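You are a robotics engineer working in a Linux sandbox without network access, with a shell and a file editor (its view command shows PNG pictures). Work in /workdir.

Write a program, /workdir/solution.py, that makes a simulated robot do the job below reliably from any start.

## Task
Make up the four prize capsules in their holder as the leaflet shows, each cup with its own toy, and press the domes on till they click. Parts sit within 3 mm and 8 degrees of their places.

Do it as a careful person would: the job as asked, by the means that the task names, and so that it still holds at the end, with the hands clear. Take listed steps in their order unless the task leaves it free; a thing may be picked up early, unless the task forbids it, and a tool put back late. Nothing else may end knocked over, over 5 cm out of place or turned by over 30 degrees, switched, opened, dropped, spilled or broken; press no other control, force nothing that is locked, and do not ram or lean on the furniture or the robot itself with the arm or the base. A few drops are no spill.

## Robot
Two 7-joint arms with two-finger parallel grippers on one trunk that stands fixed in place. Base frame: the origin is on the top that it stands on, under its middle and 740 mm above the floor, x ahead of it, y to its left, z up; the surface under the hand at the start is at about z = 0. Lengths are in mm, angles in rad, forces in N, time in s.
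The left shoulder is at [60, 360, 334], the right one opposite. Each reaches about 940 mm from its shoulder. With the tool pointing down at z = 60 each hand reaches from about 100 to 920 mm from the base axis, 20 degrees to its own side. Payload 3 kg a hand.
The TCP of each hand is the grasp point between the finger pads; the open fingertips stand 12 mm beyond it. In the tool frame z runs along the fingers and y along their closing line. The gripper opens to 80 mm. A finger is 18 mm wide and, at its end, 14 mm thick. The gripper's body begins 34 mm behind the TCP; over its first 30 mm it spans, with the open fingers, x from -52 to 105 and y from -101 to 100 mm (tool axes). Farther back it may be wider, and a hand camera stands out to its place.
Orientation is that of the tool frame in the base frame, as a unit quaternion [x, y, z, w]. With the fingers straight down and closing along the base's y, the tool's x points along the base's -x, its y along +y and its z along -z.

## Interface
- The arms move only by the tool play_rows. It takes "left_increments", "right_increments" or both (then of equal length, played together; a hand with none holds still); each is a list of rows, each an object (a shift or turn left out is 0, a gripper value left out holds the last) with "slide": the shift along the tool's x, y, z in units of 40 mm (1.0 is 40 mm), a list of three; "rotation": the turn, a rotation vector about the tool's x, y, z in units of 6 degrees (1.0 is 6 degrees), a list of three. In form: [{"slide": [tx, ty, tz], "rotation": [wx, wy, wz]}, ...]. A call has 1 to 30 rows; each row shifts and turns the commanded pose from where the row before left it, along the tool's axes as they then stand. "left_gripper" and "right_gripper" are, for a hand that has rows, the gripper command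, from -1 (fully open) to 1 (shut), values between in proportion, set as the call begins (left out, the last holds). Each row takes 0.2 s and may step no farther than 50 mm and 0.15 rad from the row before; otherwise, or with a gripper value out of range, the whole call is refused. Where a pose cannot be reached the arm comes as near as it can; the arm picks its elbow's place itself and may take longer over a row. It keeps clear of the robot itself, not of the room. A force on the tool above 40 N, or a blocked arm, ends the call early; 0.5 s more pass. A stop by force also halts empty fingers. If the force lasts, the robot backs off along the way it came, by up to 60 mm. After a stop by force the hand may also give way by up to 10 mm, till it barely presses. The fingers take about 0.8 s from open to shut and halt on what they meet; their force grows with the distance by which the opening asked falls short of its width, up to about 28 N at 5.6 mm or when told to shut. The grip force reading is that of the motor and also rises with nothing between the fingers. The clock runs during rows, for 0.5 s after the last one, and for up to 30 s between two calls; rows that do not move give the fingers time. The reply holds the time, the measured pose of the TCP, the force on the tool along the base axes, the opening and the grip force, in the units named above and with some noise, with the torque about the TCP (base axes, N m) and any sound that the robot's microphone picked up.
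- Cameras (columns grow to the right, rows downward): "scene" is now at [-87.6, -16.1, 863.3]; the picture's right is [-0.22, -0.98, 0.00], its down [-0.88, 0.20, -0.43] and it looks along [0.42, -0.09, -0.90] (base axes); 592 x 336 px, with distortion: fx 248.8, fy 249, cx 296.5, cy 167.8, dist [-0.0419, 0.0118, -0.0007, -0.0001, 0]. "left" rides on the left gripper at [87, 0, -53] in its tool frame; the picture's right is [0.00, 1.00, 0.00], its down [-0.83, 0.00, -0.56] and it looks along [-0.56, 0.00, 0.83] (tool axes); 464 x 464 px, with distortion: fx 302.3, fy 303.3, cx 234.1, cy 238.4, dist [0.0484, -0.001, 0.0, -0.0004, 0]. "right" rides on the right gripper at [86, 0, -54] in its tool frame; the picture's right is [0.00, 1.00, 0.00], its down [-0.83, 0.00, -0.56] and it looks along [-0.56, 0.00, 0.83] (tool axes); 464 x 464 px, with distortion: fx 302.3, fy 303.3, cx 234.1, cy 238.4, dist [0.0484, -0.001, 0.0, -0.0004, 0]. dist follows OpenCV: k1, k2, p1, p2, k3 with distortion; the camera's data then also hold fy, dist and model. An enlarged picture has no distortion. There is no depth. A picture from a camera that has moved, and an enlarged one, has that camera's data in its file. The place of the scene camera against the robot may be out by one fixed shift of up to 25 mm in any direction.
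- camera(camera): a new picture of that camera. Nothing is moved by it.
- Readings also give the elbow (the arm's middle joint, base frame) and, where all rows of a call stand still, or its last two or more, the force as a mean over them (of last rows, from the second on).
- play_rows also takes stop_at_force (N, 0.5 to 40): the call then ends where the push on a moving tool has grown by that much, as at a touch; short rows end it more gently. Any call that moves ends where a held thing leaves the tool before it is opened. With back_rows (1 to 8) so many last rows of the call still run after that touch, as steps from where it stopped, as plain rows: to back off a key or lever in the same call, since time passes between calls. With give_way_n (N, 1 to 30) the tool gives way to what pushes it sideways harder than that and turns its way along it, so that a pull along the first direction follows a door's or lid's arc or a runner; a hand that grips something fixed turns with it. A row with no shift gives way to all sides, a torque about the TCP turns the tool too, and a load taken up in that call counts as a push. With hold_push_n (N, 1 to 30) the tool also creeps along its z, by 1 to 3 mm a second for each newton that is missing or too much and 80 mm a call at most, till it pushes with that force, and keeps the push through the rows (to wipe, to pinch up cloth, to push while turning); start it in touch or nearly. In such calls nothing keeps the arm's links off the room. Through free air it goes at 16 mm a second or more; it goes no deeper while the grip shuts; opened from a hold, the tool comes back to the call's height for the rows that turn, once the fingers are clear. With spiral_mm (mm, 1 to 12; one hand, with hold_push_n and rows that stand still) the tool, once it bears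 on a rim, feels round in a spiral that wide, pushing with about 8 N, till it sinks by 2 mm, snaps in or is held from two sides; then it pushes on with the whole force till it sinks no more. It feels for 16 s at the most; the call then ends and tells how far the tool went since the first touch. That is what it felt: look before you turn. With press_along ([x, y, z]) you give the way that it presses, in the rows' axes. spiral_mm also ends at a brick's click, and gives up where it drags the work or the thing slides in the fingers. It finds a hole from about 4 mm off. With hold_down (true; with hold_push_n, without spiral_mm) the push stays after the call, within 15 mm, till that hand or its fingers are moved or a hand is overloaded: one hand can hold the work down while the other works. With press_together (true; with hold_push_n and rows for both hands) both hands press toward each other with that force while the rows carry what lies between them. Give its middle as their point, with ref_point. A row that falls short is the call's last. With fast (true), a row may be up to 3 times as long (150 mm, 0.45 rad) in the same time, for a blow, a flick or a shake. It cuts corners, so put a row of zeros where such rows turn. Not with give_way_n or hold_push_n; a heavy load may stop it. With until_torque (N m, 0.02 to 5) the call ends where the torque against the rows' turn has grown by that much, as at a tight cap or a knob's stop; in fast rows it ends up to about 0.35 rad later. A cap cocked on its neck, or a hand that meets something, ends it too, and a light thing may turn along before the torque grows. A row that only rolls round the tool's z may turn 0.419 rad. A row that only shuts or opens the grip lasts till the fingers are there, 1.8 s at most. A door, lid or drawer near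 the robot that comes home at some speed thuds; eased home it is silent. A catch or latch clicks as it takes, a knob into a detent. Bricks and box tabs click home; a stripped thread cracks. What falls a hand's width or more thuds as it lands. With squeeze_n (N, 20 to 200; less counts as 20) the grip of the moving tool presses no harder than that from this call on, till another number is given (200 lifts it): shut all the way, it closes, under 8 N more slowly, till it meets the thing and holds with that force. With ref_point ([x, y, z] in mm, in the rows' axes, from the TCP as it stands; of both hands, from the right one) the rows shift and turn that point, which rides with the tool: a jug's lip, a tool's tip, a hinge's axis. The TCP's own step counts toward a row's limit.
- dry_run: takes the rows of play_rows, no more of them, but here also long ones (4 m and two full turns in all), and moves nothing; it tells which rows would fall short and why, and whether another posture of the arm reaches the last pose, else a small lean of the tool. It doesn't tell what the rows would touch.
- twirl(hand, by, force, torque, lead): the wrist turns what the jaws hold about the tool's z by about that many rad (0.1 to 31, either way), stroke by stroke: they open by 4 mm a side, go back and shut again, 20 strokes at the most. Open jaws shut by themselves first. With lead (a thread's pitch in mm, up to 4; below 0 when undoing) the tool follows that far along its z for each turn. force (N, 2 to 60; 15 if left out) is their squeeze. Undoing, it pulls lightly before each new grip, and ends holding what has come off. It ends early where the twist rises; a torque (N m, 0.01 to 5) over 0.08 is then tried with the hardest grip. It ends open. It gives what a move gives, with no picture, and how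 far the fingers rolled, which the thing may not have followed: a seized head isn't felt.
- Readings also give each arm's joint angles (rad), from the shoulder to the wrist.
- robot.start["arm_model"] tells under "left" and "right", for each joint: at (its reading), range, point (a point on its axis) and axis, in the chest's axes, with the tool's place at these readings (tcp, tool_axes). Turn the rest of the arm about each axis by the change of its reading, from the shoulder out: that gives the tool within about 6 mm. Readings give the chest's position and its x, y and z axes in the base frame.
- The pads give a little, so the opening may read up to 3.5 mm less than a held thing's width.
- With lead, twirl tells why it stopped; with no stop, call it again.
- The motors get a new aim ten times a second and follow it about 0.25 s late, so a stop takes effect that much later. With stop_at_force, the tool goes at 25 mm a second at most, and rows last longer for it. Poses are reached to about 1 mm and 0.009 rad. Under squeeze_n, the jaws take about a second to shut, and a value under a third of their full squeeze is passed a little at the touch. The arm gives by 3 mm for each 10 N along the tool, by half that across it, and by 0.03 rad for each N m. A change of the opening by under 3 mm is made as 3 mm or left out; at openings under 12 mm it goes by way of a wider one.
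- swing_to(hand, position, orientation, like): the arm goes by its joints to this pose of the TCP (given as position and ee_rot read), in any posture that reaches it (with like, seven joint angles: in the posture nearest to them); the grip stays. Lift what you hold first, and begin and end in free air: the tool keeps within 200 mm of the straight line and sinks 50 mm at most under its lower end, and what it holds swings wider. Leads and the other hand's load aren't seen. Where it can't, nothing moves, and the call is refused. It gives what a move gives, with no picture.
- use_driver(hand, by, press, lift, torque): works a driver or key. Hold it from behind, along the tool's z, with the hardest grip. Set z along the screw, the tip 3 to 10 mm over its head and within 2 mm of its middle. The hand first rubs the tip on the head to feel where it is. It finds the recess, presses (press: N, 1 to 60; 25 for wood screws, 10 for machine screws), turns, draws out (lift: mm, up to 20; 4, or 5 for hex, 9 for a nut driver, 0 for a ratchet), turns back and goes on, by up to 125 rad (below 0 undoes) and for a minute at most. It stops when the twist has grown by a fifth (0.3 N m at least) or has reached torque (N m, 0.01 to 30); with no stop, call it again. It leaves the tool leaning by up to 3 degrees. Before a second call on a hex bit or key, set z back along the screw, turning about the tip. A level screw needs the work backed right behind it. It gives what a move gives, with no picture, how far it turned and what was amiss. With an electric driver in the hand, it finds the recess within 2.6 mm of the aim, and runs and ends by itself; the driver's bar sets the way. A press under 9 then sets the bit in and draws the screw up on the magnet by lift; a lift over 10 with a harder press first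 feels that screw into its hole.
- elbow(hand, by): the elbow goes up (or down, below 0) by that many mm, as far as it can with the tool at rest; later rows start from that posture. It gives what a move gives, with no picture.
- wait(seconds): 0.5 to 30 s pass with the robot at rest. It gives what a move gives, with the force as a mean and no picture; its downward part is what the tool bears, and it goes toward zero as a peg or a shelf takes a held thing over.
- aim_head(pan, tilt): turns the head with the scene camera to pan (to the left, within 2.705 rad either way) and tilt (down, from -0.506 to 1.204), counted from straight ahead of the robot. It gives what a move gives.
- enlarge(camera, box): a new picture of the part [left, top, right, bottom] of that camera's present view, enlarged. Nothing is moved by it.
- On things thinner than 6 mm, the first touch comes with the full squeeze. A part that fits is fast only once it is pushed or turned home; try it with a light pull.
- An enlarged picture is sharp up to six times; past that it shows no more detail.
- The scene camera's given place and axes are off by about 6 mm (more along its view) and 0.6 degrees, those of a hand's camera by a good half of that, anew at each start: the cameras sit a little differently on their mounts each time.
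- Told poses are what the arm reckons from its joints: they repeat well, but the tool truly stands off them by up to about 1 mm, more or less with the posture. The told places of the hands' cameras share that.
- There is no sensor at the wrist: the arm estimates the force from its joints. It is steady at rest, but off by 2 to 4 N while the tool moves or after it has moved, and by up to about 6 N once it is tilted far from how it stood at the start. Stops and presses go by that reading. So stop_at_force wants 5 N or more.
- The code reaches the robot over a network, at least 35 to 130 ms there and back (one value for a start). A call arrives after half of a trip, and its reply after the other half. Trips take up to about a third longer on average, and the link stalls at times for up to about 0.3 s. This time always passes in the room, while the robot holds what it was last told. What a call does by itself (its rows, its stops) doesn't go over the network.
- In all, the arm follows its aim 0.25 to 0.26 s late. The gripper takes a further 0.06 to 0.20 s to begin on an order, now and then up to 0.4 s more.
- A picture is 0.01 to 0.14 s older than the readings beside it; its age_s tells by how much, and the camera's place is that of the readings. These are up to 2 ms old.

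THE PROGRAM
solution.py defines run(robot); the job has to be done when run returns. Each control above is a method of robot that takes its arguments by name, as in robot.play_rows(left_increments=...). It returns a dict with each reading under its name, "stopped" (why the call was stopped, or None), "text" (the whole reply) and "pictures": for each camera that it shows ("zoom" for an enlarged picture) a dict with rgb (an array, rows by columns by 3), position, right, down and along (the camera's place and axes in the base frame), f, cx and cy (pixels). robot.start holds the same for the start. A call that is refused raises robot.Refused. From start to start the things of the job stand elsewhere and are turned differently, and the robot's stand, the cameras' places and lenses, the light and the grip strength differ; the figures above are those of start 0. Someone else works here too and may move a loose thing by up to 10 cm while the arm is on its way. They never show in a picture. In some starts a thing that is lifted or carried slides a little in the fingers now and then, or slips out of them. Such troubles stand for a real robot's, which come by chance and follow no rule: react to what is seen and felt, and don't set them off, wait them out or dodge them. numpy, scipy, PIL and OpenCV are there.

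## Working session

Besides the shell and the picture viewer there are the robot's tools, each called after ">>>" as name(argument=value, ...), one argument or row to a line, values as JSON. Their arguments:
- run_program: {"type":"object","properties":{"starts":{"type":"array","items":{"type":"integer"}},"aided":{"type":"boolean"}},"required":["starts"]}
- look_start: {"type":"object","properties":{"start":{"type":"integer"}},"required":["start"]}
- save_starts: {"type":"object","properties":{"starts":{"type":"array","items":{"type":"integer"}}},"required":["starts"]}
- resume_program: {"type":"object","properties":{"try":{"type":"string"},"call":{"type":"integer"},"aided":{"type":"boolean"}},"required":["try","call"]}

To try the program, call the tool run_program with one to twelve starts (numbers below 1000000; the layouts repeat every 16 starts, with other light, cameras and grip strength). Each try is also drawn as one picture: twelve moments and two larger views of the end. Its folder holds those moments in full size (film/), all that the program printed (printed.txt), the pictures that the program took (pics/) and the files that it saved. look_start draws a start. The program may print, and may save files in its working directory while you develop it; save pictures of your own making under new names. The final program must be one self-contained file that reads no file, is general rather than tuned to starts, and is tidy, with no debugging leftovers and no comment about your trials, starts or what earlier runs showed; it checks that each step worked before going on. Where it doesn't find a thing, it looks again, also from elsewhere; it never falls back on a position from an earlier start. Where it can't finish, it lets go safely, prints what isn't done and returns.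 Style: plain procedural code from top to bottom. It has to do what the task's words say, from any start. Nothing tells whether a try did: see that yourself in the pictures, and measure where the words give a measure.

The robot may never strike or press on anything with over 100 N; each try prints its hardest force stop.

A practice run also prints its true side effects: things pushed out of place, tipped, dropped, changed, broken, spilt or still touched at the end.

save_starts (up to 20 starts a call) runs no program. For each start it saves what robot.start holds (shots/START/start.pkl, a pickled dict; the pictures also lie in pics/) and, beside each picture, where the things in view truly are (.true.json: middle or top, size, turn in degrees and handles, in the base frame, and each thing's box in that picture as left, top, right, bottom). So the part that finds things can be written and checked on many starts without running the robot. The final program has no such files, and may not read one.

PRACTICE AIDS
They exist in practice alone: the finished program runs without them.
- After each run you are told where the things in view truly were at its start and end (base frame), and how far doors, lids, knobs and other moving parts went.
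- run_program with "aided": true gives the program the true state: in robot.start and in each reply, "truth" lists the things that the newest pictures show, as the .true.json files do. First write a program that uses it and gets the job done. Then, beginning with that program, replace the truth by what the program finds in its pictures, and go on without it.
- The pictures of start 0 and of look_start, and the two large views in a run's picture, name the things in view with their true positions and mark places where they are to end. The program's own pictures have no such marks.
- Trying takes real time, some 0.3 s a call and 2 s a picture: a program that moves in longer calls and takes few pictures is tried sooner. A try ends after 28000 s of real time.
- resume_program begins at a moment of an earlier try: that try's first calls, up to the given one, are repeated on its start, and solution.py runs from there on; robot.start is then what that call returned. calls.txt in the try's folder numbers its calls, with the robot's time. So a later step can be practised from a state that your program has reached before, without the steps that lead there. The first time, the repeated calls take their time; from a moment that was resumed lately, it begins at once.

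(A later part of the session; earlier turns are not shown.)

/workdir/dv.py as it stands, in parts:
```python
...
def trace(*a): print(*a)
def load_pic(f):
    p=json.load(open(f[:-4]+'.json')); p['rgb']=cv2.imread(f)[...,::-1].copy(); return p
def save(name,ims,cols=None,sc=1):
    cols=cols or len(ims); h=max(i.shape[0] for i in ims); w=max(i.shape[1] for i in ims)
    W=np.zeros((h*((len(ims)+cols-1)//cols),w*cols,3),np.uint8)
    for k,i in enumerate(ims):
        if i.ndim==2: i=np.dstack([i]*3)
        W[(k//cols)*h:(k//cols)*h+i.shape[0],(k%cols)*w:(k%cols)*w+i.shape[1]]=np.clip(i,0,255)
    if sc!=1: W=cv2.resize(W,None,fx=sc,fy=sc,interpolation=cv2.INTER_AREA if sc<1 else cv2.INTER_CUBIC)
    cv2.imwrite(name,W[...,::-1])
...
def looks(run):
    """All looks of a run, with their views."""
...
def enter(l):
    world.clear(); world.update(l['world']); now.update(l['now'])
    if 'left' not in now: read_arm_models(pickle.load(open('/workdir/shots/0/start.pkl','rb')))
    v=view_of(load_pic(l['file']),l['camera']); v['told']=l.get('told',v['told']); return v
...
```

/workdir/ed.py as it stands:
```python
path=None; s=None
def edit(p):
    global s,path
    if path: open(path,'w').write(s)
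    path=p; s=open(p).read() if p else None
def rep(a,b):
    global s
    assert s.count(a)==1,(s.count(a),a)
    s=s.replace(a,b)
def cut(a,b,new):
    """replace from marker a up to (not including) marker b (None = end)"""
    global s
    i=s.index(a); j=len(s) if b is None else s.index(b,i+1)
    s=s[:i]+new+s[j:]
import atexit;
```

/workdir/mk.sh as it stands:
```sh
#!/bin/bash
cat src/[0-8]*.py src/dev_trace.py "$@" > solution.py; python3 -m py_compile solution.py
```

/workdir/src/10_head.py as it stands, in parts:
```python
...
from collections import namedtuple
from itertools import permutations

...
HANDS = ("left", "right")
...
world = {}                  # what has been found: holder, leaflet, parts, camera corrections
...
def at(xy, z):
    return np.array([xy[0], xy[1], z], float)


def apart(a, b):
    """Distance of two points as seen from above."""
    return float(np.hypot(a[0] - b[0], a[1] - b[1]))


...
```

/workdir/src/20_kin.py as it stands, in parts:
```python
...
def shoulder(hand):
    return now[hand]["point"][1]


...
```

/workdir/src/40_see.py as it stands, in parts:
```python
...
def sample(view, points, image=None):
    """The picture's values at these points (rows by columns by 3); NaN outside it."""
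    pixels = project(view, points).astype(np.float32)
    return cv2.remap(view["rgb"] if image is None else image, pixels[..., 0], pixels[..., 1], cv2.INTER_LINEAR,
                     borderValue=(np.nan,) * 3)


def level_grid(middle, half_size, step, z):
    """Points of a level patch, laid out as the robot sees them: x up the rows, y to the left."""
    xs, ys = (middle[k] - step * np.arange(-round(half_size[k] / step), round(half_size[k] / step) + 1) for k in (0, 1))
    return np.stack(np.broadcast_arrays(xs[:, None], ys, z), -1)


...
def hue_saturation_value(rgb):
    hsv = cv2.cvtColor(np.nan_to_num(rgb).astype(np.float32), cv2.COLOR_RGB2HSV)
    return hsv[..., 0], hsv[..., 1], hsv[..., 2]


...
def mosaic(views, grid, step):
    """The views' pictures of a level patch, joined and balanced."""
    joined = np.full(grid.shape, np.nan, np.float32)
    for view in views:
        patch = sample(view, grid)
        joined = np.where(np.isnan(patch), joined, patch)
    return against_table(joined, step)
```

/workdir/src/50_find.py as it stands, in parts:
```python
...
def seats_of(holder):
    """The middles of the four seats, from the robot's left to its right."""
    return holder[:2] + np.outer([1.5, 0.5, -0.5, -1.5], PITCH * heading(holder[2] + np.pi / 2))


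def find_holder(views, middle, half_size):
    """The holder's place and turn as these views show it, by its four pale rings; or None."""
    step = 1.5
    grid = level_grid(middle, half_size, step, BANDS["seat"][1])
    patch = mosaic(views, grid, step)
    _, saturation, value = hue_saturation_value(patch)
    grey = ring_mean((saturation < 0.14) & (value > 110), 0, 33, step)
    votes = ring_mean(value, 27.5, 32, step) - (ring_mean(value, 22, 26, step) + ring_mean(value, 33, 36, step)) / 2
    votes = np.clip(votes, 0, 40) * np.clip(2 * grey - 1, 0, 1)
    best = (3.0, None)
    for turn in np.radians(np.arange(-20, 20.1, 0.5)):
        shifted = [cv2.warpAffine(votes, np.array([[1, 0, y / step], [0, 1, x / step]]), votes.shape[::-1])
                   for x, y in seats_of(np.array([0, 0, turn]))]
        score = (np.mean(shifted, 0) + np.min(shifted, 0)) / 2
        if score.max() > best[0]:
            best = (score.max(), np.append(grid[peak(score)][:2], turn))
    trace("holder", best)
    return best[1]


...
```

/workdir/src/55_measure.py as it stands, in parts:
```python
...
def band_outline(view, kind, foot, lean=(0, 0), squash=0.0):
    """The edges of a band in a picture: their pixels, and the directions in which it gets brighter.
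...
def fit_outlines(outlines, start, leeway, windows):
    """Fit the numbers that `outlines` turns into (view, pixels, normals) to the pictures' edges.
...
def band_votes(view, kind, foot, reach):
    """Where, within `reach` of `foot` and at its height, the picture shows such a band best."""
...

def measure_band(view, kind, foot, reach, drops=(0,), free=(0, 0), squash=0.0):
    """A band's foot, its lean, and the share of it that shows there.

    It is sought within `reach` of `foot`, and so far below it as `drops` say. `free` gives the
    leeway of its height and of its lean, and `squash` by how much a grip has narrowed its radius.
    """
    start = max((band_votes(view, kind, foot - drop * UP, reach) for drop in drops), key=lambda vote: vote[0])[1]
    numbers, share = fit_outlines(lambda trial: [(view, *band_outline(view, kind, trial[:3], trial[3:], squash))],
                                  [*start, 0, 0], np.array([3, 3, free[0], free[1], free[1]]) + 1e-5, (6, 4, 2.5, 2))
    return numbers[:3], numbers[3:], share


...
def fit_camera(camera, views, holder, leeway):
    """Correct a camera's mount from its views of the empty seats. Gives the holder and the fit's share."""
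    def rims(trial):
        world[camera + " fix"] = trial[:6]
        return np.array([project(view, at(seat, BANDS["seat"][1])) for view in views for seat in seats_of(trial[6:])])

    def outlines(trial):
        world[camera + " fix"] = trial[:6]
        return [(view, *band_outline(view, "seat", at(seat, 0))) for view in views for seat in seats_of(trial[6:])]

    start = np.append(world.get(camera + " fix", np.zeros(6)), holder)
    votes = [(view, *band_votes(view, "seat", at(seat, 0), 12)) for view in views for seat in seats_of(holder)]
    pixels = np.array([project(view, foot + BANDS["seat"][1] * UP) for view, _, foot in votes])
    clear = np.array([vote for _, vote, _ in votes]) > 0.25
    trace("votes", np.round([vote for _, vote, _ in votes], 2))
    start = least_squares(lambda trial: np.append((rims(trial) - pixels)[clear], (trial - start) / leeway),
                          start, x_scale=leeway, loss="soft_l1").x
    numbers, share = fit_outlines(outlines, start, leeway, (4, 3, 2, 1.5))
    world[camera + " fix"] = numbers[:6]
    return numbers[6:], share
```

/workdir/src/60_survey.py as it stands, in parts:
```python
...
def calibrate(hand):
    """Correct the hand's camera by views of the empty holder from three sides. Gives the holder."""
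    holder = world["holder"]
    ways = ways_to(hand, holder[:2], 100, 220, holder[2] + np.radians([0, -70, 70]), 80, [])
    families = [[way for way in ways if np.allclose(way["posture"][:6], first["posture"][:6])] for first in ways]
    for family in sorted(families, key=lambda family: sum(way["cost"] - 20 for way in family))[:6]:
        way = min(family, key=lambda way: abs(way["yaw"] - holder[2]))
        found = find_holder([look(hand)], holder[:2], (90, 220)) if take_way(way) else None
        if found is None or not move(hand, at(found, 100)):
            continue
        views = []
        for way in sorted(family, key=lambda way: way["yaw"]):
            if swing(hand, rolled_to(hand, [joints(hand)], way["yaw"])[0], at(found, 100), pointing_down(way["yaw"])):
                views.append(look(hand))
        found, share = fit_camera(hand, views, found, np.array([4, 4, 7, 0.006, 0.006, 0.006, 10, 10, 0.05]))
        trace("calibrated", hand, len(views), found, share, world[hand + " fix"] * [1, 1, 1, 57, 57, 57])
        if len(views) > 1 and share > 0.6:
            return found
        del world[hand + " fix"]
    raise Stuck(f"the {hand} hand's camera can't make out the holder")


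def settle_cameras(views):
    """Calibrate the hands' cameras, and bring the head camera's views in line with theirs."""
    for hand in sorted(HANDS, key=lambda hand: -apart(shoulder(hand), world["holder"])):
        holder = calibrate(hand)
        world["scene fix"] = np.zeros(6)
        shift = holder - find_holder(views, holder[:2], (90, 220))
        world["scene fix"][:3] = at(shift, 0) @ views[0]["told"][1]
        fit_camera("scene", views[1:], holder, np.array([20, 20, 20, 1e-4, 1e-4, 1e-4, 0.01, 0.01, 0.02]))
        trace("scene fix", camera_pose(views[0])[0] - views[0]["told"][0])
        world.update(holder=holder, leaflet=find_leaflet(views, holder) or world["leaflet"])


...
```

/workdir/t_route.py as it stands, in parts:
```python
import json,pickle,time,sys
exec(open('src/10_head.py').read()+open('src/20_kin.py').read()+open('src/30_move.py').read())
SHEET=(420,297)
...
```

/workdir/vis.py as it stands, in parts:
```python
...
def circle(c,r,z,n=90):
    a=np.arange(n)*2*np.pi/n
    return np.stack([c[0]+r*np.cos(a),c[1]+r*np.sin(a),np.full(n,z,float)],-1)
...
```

View /workdir/runs/048_start26/film.png

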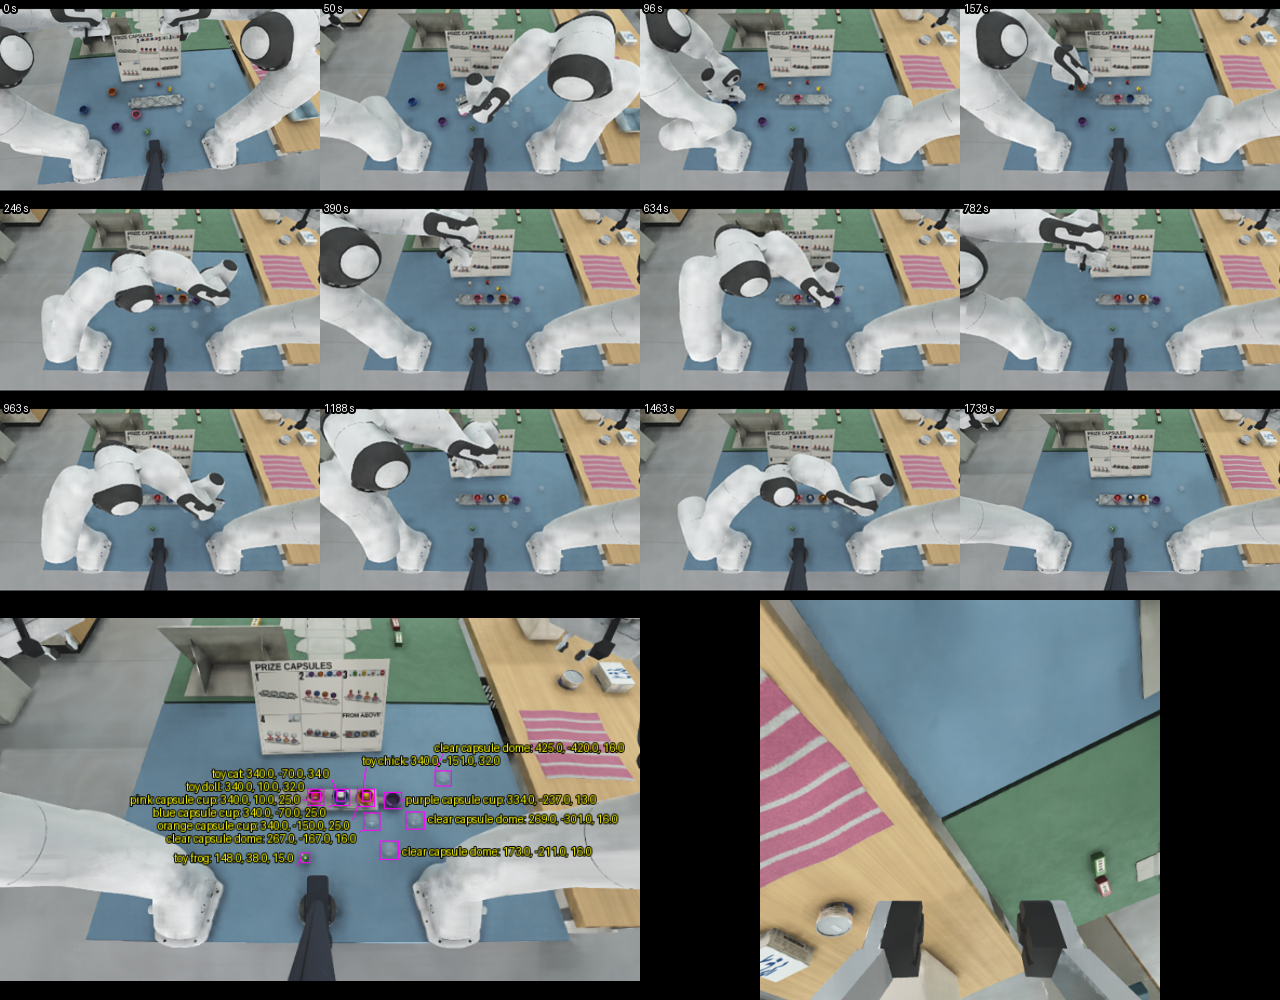

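```bash
cd /workdir && grep -v "route" runs/048_start26/trace.txt | awk -F'[][]' '$2<50' | cut -c1-170 | head -30; grep -h "^\[[0-9]*\] holder" runs/04[078]*/trace.txt | sed 's/.*holder (//; s/,.*//' | sort -n | awk '{printf "%.1f ", $1}'; echo; grep -h "calibrated" runs/04[078]*/trace.txt | sed 's/.*\] \([0-9.]*\) \[.*/\1/' | sort -n | tr '\n' ' '; cat dv.py | head -60
```

```text
[7] swing right [ 514. -589.  425.] [ 0.38 -0.25 -0.83  2.02  0.    1.29  0.  ] [ 0.38 -0.25 -0.83  2.02  0.    1.29 -0.01] None
[10] swing left [514. 589. 425.] [ 0.38 -0.25 -0.83  2.02  0.    1.29  0.  ] [ 0.37 -0.25 -0.82  2.02  0.    1.29 -0.  ] None
[11] holder (32.8729, array([353.5, -22.5,   0. ]))
[11] leaflet width 434.29
[11] leaflet [1. 1. 1. 1.] 0.0
[11] leaflet [1.   0.61 1.   0.76] 0.12
[16] swing left [354. -22. 220.] [ 2.54  0.45 -1.63  2.39  0.6   0.87  0.48] [ 2.53  0.46 -1.63  2.39  0.61  0.88  0.47] None
[16] holder (8.884802, array([ 340. , -112.5,    0. ]))
[21] swing left [ 340. -112.  100.] [ 2.03  0.69 -0.98  2.16  0.87  0.76 -0.76] [ 1.97  0.64 -0.92  2.17  0.8   0.72 -0.73] None
[24] swing left [ 340. -112.  100.] [ 1.97  0.64 -0.92  2.17  0.8   0.72  0.5 ] [ 1.93  0.61 -0.88  2.17  0.75  0.7   0.53] None
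[26] swing left [ 340. -112.  100.] [ 1.93  0.61 -0.88  2.17  0.75  0.7   1.75] [ 1.92  0.6  -0.86  2.18  0.74  0.69  1.76] None
[26] votes [0.24 0.44 0.44 0.07 0.35 0.47 0.47 0.06 0.27 0.47 0.48 0.09]
[26] calibrated left 3 [ 339.61 -110.58   -0.01] 0.78 [ 0.26 -5.53  8.66 -0.29  0.05  0.  ]
[26] holder (19.13341, array([354.61, -22.08,   0.  ]))
[26] votes [0.   0.   0.   0.   0.   0.   0.   0.   0.93 0.96 0.96 0.98 0.   0.   0.   0.   0.   0.   0.   0.   0.05 0.07 0.07 0.06]
[26] scene fix [-10.99 -87.99  -6.46]
[26] leaflet width 430.38
[29] swing left [446. 253. 262.] [ 1.39 -0.11 -1.32  2.3   0.37  1.42  0.88] [ 1.28 -0.08 -1.21  2.3   0.39  1.44  0.85] None
[32] swing left [552. 619. 416.] [ 1.03 -0.25 -1.48  1.87  0.    1.29  0.  ] [ 1.03 -0.24 -1.49  1.87  0.01  1.29 -0.01] None
[35] swing right [ 340. -111.  220.] [-0.16 -0.55  0.95  2.73  0.6   0.85  0.29] [-0.14 -0.54  0.93  2.73  0.58  0.84  0.3 ] None
[35] holder (9.485995, array([ 341.11, -106.08,    0.  ]))
[40] swing right [ 341. -106.  100.] [-0.38  0.08  1.06  2.79 -0.22  0.31  2.12] [-0.18  0.06  0.88  2.79 -0.14  0.32  2.06] None
[42] swing right [ 341. -106.  100.] [-0.18  0.06  0.88  2.79 -0.14  0.32  0.84] [-0.15  0.06  0.85  2.79 -0.13  0.32  0.83] None
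[45] swing right [ 341. -106.  100.] [-0.15  0.06  0.85  2.79 -0.13  0.32 -0.39] [-0.25  0.07  0.94  2.79 -0.18  0.32 -0.35] None
[45] votes [0.26 0.46 0.42 0.06 0.37 0.48 0.46 0.07 0.37 0.47 0.48 0.09]
[45] calibrated right 3 [ 340.26 -109.62    0.  ] 0.79 [-2.5  -3.61  8.23  0.04 -0.11  0.04]
[45] holder (19.879387, array([353.76, -22.62,   0.  ]))
[45] votes [0.   0.   0.   0.   0.   0.   0.   0.   0.93 0.95 0.96 0.98 0.   0.   0.   0.   0.   0.   0.   0.   0.06 0.07 0.07 0.07]
[45] scene fix [-10.34 -87.03  -6.46]
[45] leaflet width 430.38
7.2 8.9 9.5 19.1 19.7 19.9 20.7 21.4 23.3 24.5 24.6 24.7 25.3 25.5 26.2 26.3 27.1 27.3 28.1 28.7 28.8 28.8 29.0 29.1 29.4 29.6 29.7 29.8 29.8 30.0 30.1 30.2 30.2 30.3 30.3 30.4 30.4 30.4 30.4 30.4 30.5 30.5 30.6 30.6 30.7 30.8 30.8 30.8 30.8 30.9 30.9 30.9 30.9 30.9 31.1 31.1 31.3 31.3 31.3 31.3 31.4 31.4 31.4 31.4 31.4 31.6 31.6 31.7 31.8 31.8 31.8 31.8 31.8 31.9 31.9 32.0 32.0 32.1 32.2 32.2 32.2 32.3 32.3 32.3 32.4 32.4 32.5 32.5 32.5 32.5 32.5 32.7 32.8 32.8 32.8 32.8 32.8 32.8 32.8 32.9 32.9 33.0 33.0 33.0 33.0 33.0 33.0 33.1 33.1 33.1 33.1 33.2 33.2 33.3 33.3 33.4 33.4 33.4 33.4 33.5 33.5 33.5 33.6 33.6 33.6 33.7 33.7 33.7 33.7 33.7 33.7 33.8 33.8 33.8 33.9 33.9 34.1 34.1 34.2 34.2 34.3 34.3 34.7 34.7 34.9 
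0.78 0.79 0.91 0.92 0.92 0.92 0.93 0.93 0.94 0.94 0.94 0.94 0.94 0.94 0.94 0.94 0.94 0.95 0.95 0.95 0.95 0.95 0.95 0.95 0.95 0.95 0.95 0.95 0.96 0.96 0.96 0.96 0.96 0.96 0.96 0.96 0.96 0.96 0.96 0.96 0.96 0.96 0.96 0.96 0.96 0.96 0.96 0.96 0.96 0.96 0.96 0.96 0.97 0.97 0.97 0.97 0.97 0.97 import json,glob,pickle,sys,time,re
exec(''.join(open(f).read() for f in sorted(glob.glob('/workdir/src/[0-8]*.py'))))
np.set_printoptions(precision=2,suppress=True,linewidth=170)
def trace(*a): print(*a)
def load_pic(f):
    p=json.load(open(f[:-4]+'.json')); p['rgb']=cv2.imread(f)[...,::-1].copy(); return p
def save(name,ims,cols=None,sc=1):
    cols=cols or len(ims); h=max(i.shape[0] for i in ims); w=max(i.shape[1] for i in ims)
    W=np.zeros((h*((len(ims)+cols-1)//cols),w*cols,3),np.uint8)
    for k,i in enumerate(ims):
        if i.ndim==2: i=np.dstack([i]*3)
        W[(k//cols)*h:(k//cols)*h+i.shape[0],(k%cols)*w:(k%cols)*w+i.shape[1]]=np.clip(i,0,255)
    if sc!=1: W=cv2.resize(W,None,fx=sc,fy=sc,interpolation=cv2.INTER_AREA if sc<1 else cv2.INTER_CUBIC)
    cv2.imwrite(name,W[...,::-1])
def truth0(i): return json.load(open(f'/workdir/shots/{i%16}/pics/000_scene.true.json'))['things']
def looks(run):
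    """All looks of a run, with their views."""
    fs=sorted(glob.glob(f'{run}/pics/*_zoom.png'),key=lambda f:int(f.split('/')[-1].split('_')[0])); out=[]
    with open(f'{run}/looks.pkl','rb') as h:
        while True:
            try: out.append(pickle.load(h))
            except EOFError: break
    if len(fs)>len(out): fs=fs[len(fs)-len(out):]
    for l,f in zip(out,fs): l['file']=f; l['run']=run
    return [l for l in out if 'file' in l]
def enter(l):
    world.clear(); world.update(l['world']); now.update(l['now'])
    if 'left' not in now: read_arm_models(pickle.load(open('/workdir/shots/0/start.pkl','rb')))
    v=view_of(load_pic(l['file']),l['camera']); v['told']=l.get('told',v['told']); return v
def true_of(name, foot):
    things = [t for t in now.get("truth", []) if all(w in t["name"] for w in name.split())]
    return min(things, key=lambda t: apart(t["centre"], foot), default=None)
```

```bash
cd /workdir && cat > /tmp/v.py <<'E'
from dv import *
import dv
L=[l for l in looks('runs/048_start26') if l['by']=='calibrate']
ims=[load_pic(l['file'])['rgb'] for l in L[:3]]
L2=[l for l in looks('runs/048_start27') if l['by']=='calibrate']
ims+=[load_pic(l['file'])['rgb'] for l in L2[:3]]
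print([i.shape for i in ims])
save('/tmp/a.png',ims,3,0.9 if ims[0].shape[0]<500 else 0.5)
E
PYTHONPATH=. python3 /tmp/v.py; grep -h "votes" runs/04[078]*/trace.txt | grep -v "0.   0.   0." | cut -c1-90 | awk '{s=0;n=0;for(i=3;i<=NF;i++){v=$i;gsub(/[\[\]]/,"",v); if(v!=""){s+=v;n++}}; printf "%.2f ", s/n}'; grep -l "holder (7.2" runs/04[078]*/trace.txt
```

```text
0.73 0.73 0.58 0.64 0.75 0.66 0.71 0.69 0.73 0.61 0.61 0.33 0.64 0.69 0.71 0.60 0.71 0.71 0.62 0.68 0.68 0.60 0.71 0.75 0.59 0.74 0.68 0.46 0.73 0.73 0.73 0.73 0.74 0.75 0.46 0.65 0.50 0.52 0.58 0.64 0.74 0.71 0.32 0.33 0.73 0.63 0.74 0.73 0.71 0.73 0.70 0.73 0.72 0.73 0.70 0.72 0.73 0.73 Traceback (most recent call last):
  File "/tmp/v.py", line 1, in <module>
    from dv import *
  File "/workdir/dv.py", line 2, in <module>
    exec(''.join(open(f).read() for f in sorted(glob.glob('/workdir/src/[0-8]*.py'))))
    ~~~~^^^^^^^^^^^^^^^^^^^^^^^^^^^^^^^^^^^^^^^^^^^^^^^^^^^^^^^^^^^^^^^^^^^^^^^^^^^^^^
  File "<string>", line 10, in <module>
ModuleNotFoundError: No module named 'cv2'
```

View /tmp/a.png

```text
The path /tmp/a.png does not exist. Please provide a valid path.
```

```bash
cd /workdir && echo $PYTHONPATH; cp /tmp/v.py v_.py && python3 v_.py
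```

```text
[(464, 464, 3), (464, 464, 3), (464, 464, 3), (464, 464, 3), (464, 464, 3), (464, 464, 3)]
```

View /tmp/a.png

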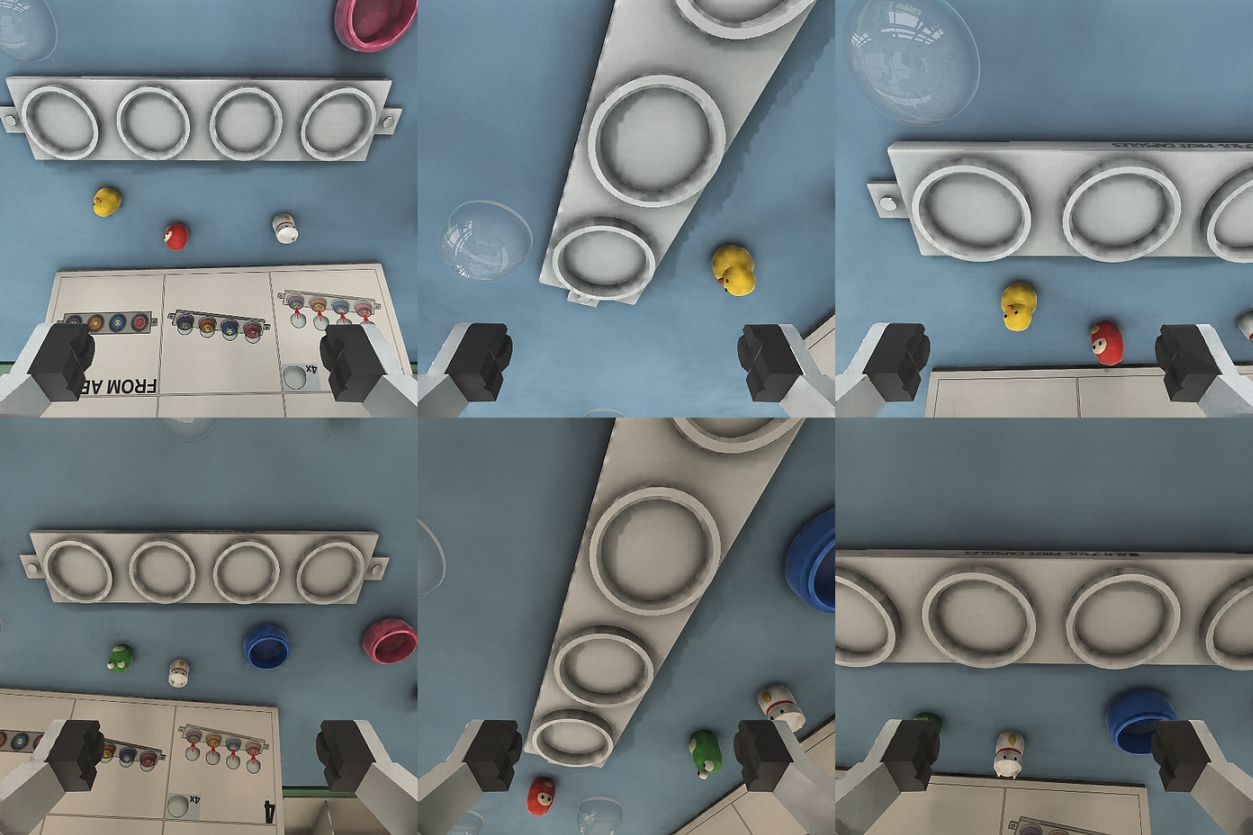

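```bash
cd /workdir && cat > v_.py <<'E'
from dv import *
import dv
ims=[]
for run,H in (('runs/048_start26',(340,-30,0)),('runs/048_start27',(340,70,0))):
    L=[l for l in looks(run) if l['by']=='calibrate']
    v=enter(L[0]); step=1.5
    grid=level_grid(world['holder'][:2],(90,220),step,21.3); patch=mosaic([v],grid,step)
    _,s,val=hue_saturation_value(patch)
    print(np.median(sample(v,level_grid(H,(10,10),1,21.)).reshape(-1,3),0), patch[60,146], np.median(patch.reshape(-1,3),0))
    ims+= [cv2.resize(np.nan_to_num(patch),None,fx=1.5,fy=1.5), cv2.resize(255.*((s<0.14)&(val>110)),None,fx=1.5,fy=1.5)]
    v=enter(L[2]); world.pop('left fix',None); world.pop('right fix',None)
    im=cv2.resize(v['rgb'],None,fx=3,fy=3,interpolation=cv2.INTER_CUBIC)
    for seat in seats_of(np.array(H,float)):
        for p in band_outline(v,'seat',at(seat,0))[0]: cv2.circle(im,tuple(int(x) for x in p*3+1),1,(255,0,0),-1)
    ims.append(im[400:900,500:1000])
save('/tmp/a.png',ims,3,0.85)
E
python3 v_.py; grep -H "calibrated" runs/04[078]*/trace.txt | awk -F'[][]' '{split($6,a," "); if (a[3]>4.5||a[3]<-4.5) print}' | cut -c1-150;  grep -H "calibrated" runs/040_start10/trace.txt
```

```text
[144.31 148.3  144.69] [120.06 120.23 115.38] [nan nan nan]
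[125.33 119.16 107.75] [157.61 155.2  149.22] [nan nan nan]
runs/040_start11/trace.txt:[43] calibrated left 3 [338.91  70.41   0.  ] 0.96 [ 0.12  0.1   5.45 -0.1  -0.11 -0.07]
runs/040_start12/trace.txt:[45] calibrated right 3 [ 341.05 -131.25   -0.  ] 0.96 [-1.26  0.08  5.17 -0.16  0.    0.03]
runs/040_start13/trace.txt:[46] calibrated left 3 [340.03  70.18   0.01] 0.96 [ 5.15  1.94  5.41 -0.08  0.28  0.13]
runs/040_start19/trace.txt:[41] calibrated right 3 [ 340.02 -129.73   -0.  ] 0.95 [  0.65  -0.14 -13.04  -0.38   0.01  -0.02]
runs/040_start5/trace.txt:[54] calibrated right 3 [ 340.33 -229.7    -0.  ] 0.96 [ 2.95 -0.91  5.51 -0.13  0.28  0.12]
runs/047_start20/trace.txt:[41] calibrated right 3 [ 340.14 -130.08    0.  ] 0.95 [ 1.5  -1.26  5.54 -0.26  0.16  0.07]
runs/047_start24/trace.txt:[35] calibrated left 3 [ 340.02 -229.67   -0.01] 0.94 [2.5  2.48 6.72 0.19 0.25 0.15]
runs/047_start25/trace.txt:[25] calibrated left 3 [340.35 -29.32   0.  ] 0.96 [-1.53 -3.58 -6.22 -0.02 -0.15 -0.12]
runs/047_start25/trace.txt:[44] calibrated right 3 [339.92 -29.53  -0.  ] 0.96 [ 2.29 -1.59  6.91  0.04  0.19  0.07]
runs/048_start17/trace.txt:[25] calibrated left 3 [ 339.34 -129.58    0.01] 0.95 [-3.72  0.92  8.46  0.02  0.15  0.08]
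runs/048_start18/trace.txt:[25] calibrated left 3 [339.67 -79.63   0.  ] 0.96 [ 1.87  2.94 -5.12  0.16  0.01  0.01]
runs/048_start18/trace.txt:[44] calibrated right 3 [340.08 -80.39   0.  ] 0.96 [-0.06 -3.15  4.72  0.07  0.36  0.28]
runs/048_start22/trace.txt:[62] calibrated left 3 [340.21 170.14  -0.  ] 0.94 [-2.74 -1.35  4.58 -0.24 -0.08 -0.04]
runs/048_start26/trace.txt:[26] calibrated left 3 [ 339.61 -110.58   -0.01] 0.78 [ 0.26 -5.53  8.66 -0.29  0.05  0.  ]
runs/048_start26/trace.txt:[45] calibrated right 3 [ 340.26 -109.62    0.  ] 0.79 [-2.5  -3.61  8.23  0.04 -0.11  0.04]
runs/040_start10/trace.txt:[35] calibrated left 3 [339.91 -29.83   0.  ] 0.94 [ 4.07  0.64 -0.8   0.15  0.36  0.13]
runs/040_start10/trace.txt:[58] calibrated right 3 [339.32 -30.91   0.  ] 0.96 [-0.08 -0.59  1.55 -0.19  0.1   0.05]
```

View /tmp/a.png

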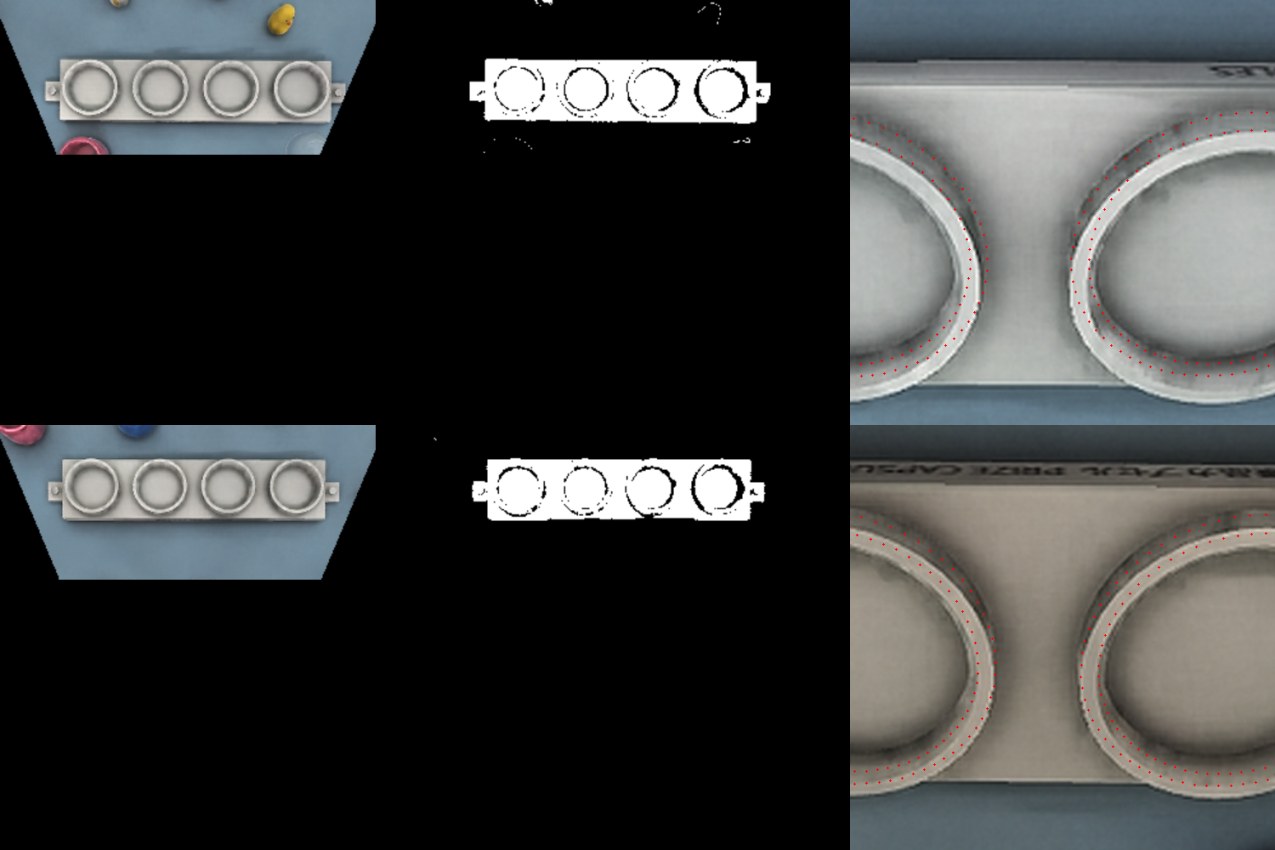

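```bash
cd /workdir && grep -n "drops=" src/*.py; cat > /tmp/p.py <<'E'
from ed import *
edit("src/10_head.py")
rep('from itertools import permutations', 'from itertools import permutations, product')
edit("src/50_find.py")
rep('''    for turn in np.radians(np.arange(-20, 20.1, 0.5)):
        shifted = [cv2.warpAffine(votes, np.array([[1, 0, y / step], [0, 1, x / step]]), votes.shape[::-1])
                   for x, y in seats_of(np.array([0, 0, turn]))]
''', '''    for turn, scale in product(np.radians(np.arange(-20, 21)), np.arange(0.92, 1.09, 0.02)):
        shifted = [cv2.warpAffine(votes, np.array([[1, 0, y / step], [0, 1, x / step]]), votes.shape[::-1])
                   for x, y in scale * seats_of(np.array([0, 0, turn]))]
''')
rep('''    """The holder's place and turn as these views show it, by its four pale rings; or None."""''',
    '''    """The holder's place and turn as these views show it, by its four pale rings; or None.

    A camera that is nearer or farther than told shows the row of rings to another scale.
    """''')
edit("src/55_measure.py")
cut('def measure_band(', '    numbers, share = fit_outlines(lambda trial: [(view', '''def measure_band(view, kind, foot, reach, free=(0, 0), squash=0.0):
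    """A band's foot, its lean, and the share of it that shows there.

    It is sought within `reach` of `foot`. `free` gives the leeway of its height and of its lean,
    and `squash` by how much a grip has narrowed its radius.
    """
    start = band_votes(view, kind, foot, reach)[1]
''')
rep('''    """Correct a camera's mount from its views of the empty seats. Gives the holder and the fit's share."""''',
    '''    """Correct a camera's mount from its views of the empty seats. Gives the holder, or None if it doesn't fit."""''')
rep('''    votes = [(view, *band_votes(view, "seat", at(seat, 0), 12)) for view in views for seat in seats_of(holder)]
''', '''    votes = [max(((view, *band_votes(view, "seat", at(seat, level), 18)) for level in range(-16, 17, 4)),
                 key=lambda vote: vote[1]) for view in views for seat in seats_of(holder)]
''')
rep('''    clear = np.array([vote for _, vote, _ in votes]) > 0.25''', '''    clear = np.array([vote for _, vote, _ in votes]) > 0.3''')
rep('''    return numbers[6:], share
''', '''    trace("fit", share)
    return numbers[6:] if share > 0.6 and clear.reshape(-1, 4).any(0).all() else None
''')
edit("src/60_survey.py")
rep('''        found, share = fit_camera(hand, views, found, np.array([4, 4, 7, 0.006, 0.006, 0.006, 10, 10, 0.05]))
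        trace("calibrated", hand, len(views), found, share, world[hand + " fix"] * [1, 1, 1, 57, 57, 57])
        if len(views) > 1 and share > 0.6:
            return found
        del world[hand + " fix"]
''', '''        if len(views) > 1:
            found = fit_camera(hand, views, found, np.array([4, 4, 7, 0.006, 0.006, 0.006, 10, 10, 0.05]))
            trace("calibrated", hand, len(views), found, 1, world[hand + " fix"] * [1, 1, 1, 57, 57, 57])
            if found is not None:
                return found
            del world[hand + " fix"]
''')
edit(None)
E
python3 /tmp/p.py; cat > t_cal.py <<'E'
from dv import *
import dv
dv.trace=lambda *a: LOGS.append(a)
rng=np.random.default_rng(int(sys.argv[1])); amp=float(sys.argv[2])
for run in sorted(sum([glob.glob(f'runs/{a}*') for a in sys.argv[3:]],[])):
    A=looks(run); L=[l for l in A if l['by']=='calibrate']; true=np.round(A[-1]['world']['holder'][:2]/10)*10
    out=run[5:]
    for hand in HANDS:
        M=[l for l in L if l['camera']==hand]; LOGS=[]
        V=[enter(l) for l in M]; enter(M[0]); world.pop(hand+' fix',None)
        e=np.append(rng.normal(0,[0.4*amp,0.4*amp,amp]),rng.normal(0,0.0005*amp,3))
        for v in V:
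            p,a=v['told']; v['told']=(p+a@e[:3],a@Rotation.from_rotvec(e[3:]).as_matrix())
        t=time.time(); f=find_holder(V[:1],world['holder'][:2],(90,220)); s=LOGS[0][1][0]
        g=fit_camera(hand,V[1:4],f,np.array([4, 4, 7, 0.006, 0.006, 0.006, 10, 10, 0.05])) if f is not None else None
        out+=f" | {s:.0f} {f[:2]-true} v{np.mean(LOGS[1][1]):.2f} s{LOGS[2][1]:.2f} {None if g is None else g[:2]-true} z{world[hand+' fix'][2]:.0f}"
    print(out,'%.1fs'%(time.time()-t))
E
python3 t_cal.py 0 0 048_start26 040_start19 048_start17 048_start27; python3 t_cal.py 1 8 047 048_start1 048_start2
```

```text
src/55_measure.py:80:def measure_band(view, kind, foot, reach, drops=(0,), free=(0, 0), squash=0.0):
040_start19 | 31 [-1.5 -0.5] v0.77 s0.97 [0.87 0.53] z-4 | 27 [ 2.37 -0.97] v0.77 s0.95 [0.03 0.27] z-13 0.8s
048_start17 | 31 [-4.5  1. ] v0.71 s0.95 [-0.66  0.42] z8 | 32 [6.84 0.42] v0.74 s0.96 [0.16 0.16] z1 0.8s
048_start26 | 31 [ 0.  78.5] v0.65 s0.94 [ 0.27 79.42] z9 | 12 [ 1.11 86.42] v0.66 s0.94 [ 0.04 80.38] z8 0.9s
048_start27 | 32 [ 1.84 -2.95] v0.74 s0.95 [0.21 0.05] z4 | 30 [ 1.5 -1. ] v0.74 s0.96 [0.34 0.05] z1 0.9s
047_start16 | 28 [ 2.  -2.5] v0.73 s0.94 [-0.26 -0.11] z-5 | 29 [ 4.24 -3.12] v0.73 s0.97 [-0.04 -0.33] z-0 0.9s
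047_start20 | 33 [-3.  1.] v0.73 s0.95 [-0.93  0.21] z7 | 33 [-2.44 -4.29] v0.73 s0.95 [ 0.14 -0.08] z5 0.9s
047_start21 | 30 [ -3. -13.] v0.75 s0.94 [0.77 0.1 ] z-2 | 30 [-5.23  7.6 ] v0.75 s0.95 [-0.08  0.32] z2 0.9s
047_start24 | 32 [-9.  -8.5] v0.73 s0.94 [0.02 0.34] z5 | 31 [-2.98 -1.17] v0.75 s0.96 [-0.3  -0.19] z-1 0.9s
047_start25 | 32 [9. 6.] v0.76 s0.96 [0.36 0.67] z-9 | 31 [-2.65 -2.32] v0.71 s0.96 [-0.07  0.47] z-0 1.0s
047_start30 | 31 [ 1.5 -1.5] v0.76 s0.97 [-0.87  0.18] z5 | 32 [-0.86  4.68] v0.74 s0.94 [-0.16  0.34] z11 0.9s
047_start31 | 31 [ 3.86 -1.36] v0.75 s0.95 [-0.29  0.03] z-1 | 29 [-1.5 -2.5] v0.72 s0.93 [-0.64  0.14] z-5 0.9s
047_start35 | 32 [1.5 7. ] v0.74 s0.95 [ 0.44 -0.46] z5 | 31 [1.94 5.54] v0.75 s0.96 [0.15 0.16] z1 0.9s
048_start17 | 30 [-9.  1.] v0.73 s0.95 [-0.67  0.4 ] z20 | 32 [11.34 -1.08] v0.74 s0.96 [0.16 0.13] z-9 1.0s
048_start18 | 31 [-3.   3.5] v0.76 s0.96 [-0.32  0.37] z0 | 31 [-0.33 -4.13] v0.73 s0.96 [ 0.09 -0.38] z10 0.9s
048_start22 | 28 [-13.56  12.2 ] v0.61 s0.94 [0.24 0.15] z24 | 32 [-1.5 -6.5] v0.73 s0.92 [-0.06  0.2 ] z4 0.9s
048_start23 | 32 [ 4.5 -1.5] v0.73 s0.96 [ 0.26 -0.33] z0 | 31 [-8.74  4.18] v0.74 s0.96 [ 0.01 -0.13] z12 0.9s
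048_start26 | 31 [-1.5 80. ] v0.64 s0.94 [-0.06 79.41] z10 | 12 [-1.89  5.42] v0.62 s0.79 None z17 0.9s
048_start27 | 25 [-4.16 -5.95] v0.71 s0.95 [0.2  0.04] z21 | 30 [ 3. -1.] v0.75 s0.96 [0.33 0.04] z-5 0.9s
048_start28 | 32 [-1.5 -2. ] v0.75 s0.96 [0.15 0.07] z-0 | 33 [ 3.14 -7.43] v0.75 s0.94 [-0.12 -0.13] z3 0.8s
048_start29 | 31 [-2.39  3.33] v0.74 s0.96 [0.03 0.01] z8 | 31 [-6. -4.] v0.75 s0.94 [-0.88  0.33] z11 0.9s
```

```bash
cd /workdir && cat > /tmp/p.py <<'E'
from ed import *
edit("src/60_survey.py")
rep('''    for hand in sorted(HANDS, key=lambda hand: -apart(shoulder(hand), world["holder"])):
        holder = calibrate(hand)
        world["scene fix"] = np.zeros(6)
        shift = holder - find_holder(views, holder[:2], (90, 220))
        world["scene fix"][:3] = at(shift, 0) @ views[0]["told"][1]
''', '''    from_head = world["holder"]
    for hand in sorted(HANDS, key=lambda hand: -apart(shoulder(hand), from_head)):
        holder = calibrate(hand)
        world["scene fix"] = np.append(at(holder - from_head, 0) @ views[0]["told"][1], np.zeros(3))
''')
edit(None)
E
python3 /tmp/p.py; awk -F'[][]' '$2>=322 && $2<=372' runs/048_start17/trace.txt | grep -v "route\|line up" | cut -c1-170; echo;  awk -F'[][]' '$2>=95 && $2<=118' runs/048_start37/trace.txt | grep -v "route" | cut -c1-170
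```

```text
[323] swing left [ 339. -249.   97.] [ 1.52  0.74 -0.44  1.68  0.42  0.85  1.61] [ 1.5   0.73 -0.41  1.69  0.4   0.84  1.63] None
[325] swing left [ 337. -249.   93.] [1.14 0.67 0.   1.73 0.   0.74 1.15] [ 1.14  0.67  0.    1.73 -0.01  0.73  1.15] None
[325] face frog [ 339.4  -249.69   16.  ] 179.8 True | err [-0.6   0.31  0.  ] tilt 0 yaw err -0.2
[325] under seat [-1.14 -0.12  0.  ] 0.46
[325] under cup [-0.7   0.41  0.  ] 1.0
[325] sits frog [-0.13  0.01 -0.  ] 0.36
[325] ===== dome 0 [ 196.  -388.5    0. ]
[329] swing left [ 275. -318.   81.] [ 1.08  0.86  0.2   1.44 -0.    0.92 -0.31] [ 1.06  0.87  0.22  1.43 -0.02  0.93 -0.3 ] None
[332] swing left [ 212. -386.   60.] [ 1.02  1.15  0.45  1.07  0.    1.05 -1.77] [ 1.02  1.15  0.45  1.07  0.    1.05 -1.77] None
[332] BRING OUT dome left 0.42 16 5.41 [ 196.  -388.5    0. ]
[332] sight dome 0.08 [27.96 19.17]
[332] ===== dome 0 [ 284.5 -429.     0. ]
[334] swing left [ 301. -132.  152.] [ 1.17  0.55 -0.05  1.72  0.    1.43 -1.33] [ 1.2   0.55 -0.09  1.72  0.02  1.42 -1.34] None
[336] swing left [390. 122. 238.] [ 1.26  0.22 -0.61  2.08  0.    1.65 -0.88] [ 1.26  0.22 -0.62  2.08  0.    1.64 -0.89] None
[339] swing left [569. 631. 410.] [ 1.29 -0.25 -1.74  1.81  0.    1.29  0.  ] [ 1.28 -0.25 -1.73  1.81  0.    1.29  0.  ] None
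[342] swing right [ 402. -511.  246.] [-0.32 -0.52 -0.25  2.93  1.26  0.56  0.24] [-0.32 -0.52 -0.25  2.93  1.28  0.56  0.23] None
[345] swing right [ 284. -429.   60.] [-0.72  0.25  0.62  2.74  2.5  -0.24  0.51] [-0.74  0.26  0.65  2.74  2.46 -0.25  0.56] None
[345] sight dome 0.85 [-1.2  -1.65]
[345] band dome [ 283.18 -430.81   -0.  ] None 0.65 | err [-0.82  0.19 -0.  ] tilt 0
[351] STOPPED play_rows stopped in row 3 (right hand): the force on the tool changed by as much as was asked; the commanded pose now lies on the row's line, as far along 
[351] NOTE grip failed dome False 68.6 [-0.38 -0.19 21.1 ]
[359] swing right [ 399. -510.  247.] [-0.38 -0.53 -0.18  2.94  1.22  0.57  0.28] [-0.36 -0.53 -0.19  2.94  1.22  0.56  0.28] None
[362] swing right [ 514. -589.  425.] [ 0.38 -0.25 -0.83  2.02  0.    1.29  0.  ] [ 0.38 -0.25 -0.83  2.02  0.    1.29  0.  ] None
[364] swing left [514. 589. 425.] [ 0.38 -0.25 -0.83  2.02  0.    1.29  0.  ] [ 0.39 -0.25 -0.84  2.02 -0.    1.29  0.  ] None
[364] ===== dome 0 [ 283.18 -430.81   -0.  ]
[370] swing right [ 399. -510.  246.] [-0.35 -0.54 -0.21  2.94  1.25  0.56 -0.54] [-0.36 -0.53 -0.21  2.94  1.25  0.57 -0.54] None
[372] swing right [ 283. -431.   59.] [-0.73  0.25  0.62  2.74  2.5  -0.24 -1.07] [-0.74  0.25  0.64  2.75  2.46 -0.24 -1.02] None
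[372] sight dome 0.66 [ 0.81 -0.06]
[372] band dome [ 283.93 -430.95   -0.  ] None 0.58 | err [-0.07  0.05 -0.  ] tilt 0

[98] band blue cup [428.01  72.74   0.27] None 1.0 | err [ 0.01 -0.26  0.27] tilt 0
[101] gripped 48.0 [-0.32 -0.06 -0.  ]
[105] swing left [ 341. -190.   72.] [1.1  0.59 0.   1.95 0.   0.6  0.31] [ 1.1   0.59 -0.01  1.95  0.01  0.6   0.3 ] None
[105] under seat [-0.85 -0.02  0.  ] 0.44
[105] held (3, 0.1) 0.73 [ 6.13  2.1  -0.54] [2.08 0.  ] 0.5
[105] over blue cup [ 341.3  -188.77   48.27] None 0 | err [0.3  0.23 3.27] tilt 0
[108] line up 0.21 -0.03
[109] STOPPED play_rows stopped in row 4 (left hand): the force on the tool changed by as much as was asked; the commanded pose now lies on the row's line, as far along a
[109] down [ 0.25 -0.35  3.57] stopped in row 4 (left hand): the force on the tool changed by as much as was asked; the commanded pose now lies on the row's line, as far 
[115] band blue cup [ 340.47 -190.3    12.  ] None 1.0 | err [ 0.47 -0.3   0.  ] tilt 0
[115] under seat [-0.51 -0.02  0.  ] 0.5
[115] sits blue cup [ 0.19 -0.39 -0.  ] 0.0
[115] ===== orange cup 2 [319.  124.5   0. ]
[118] swing left [319. 124.  70.] [ 0.74  0.1  -0.    2.87  0.    0.18 -0.57] [ 0.69  0.1   0.04  2.87 -0.01  0.17 -0.57] None
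[118] sight orange cup 1.0 [ 0. -3.]
[118] band orange cup [318.27 124.08   0.  ] None 1.0 | err [0.27 0.08 0.  ] tilt 0
```

```bash
cd /workdir && ./mk.sh
```

```text
(no output)
```

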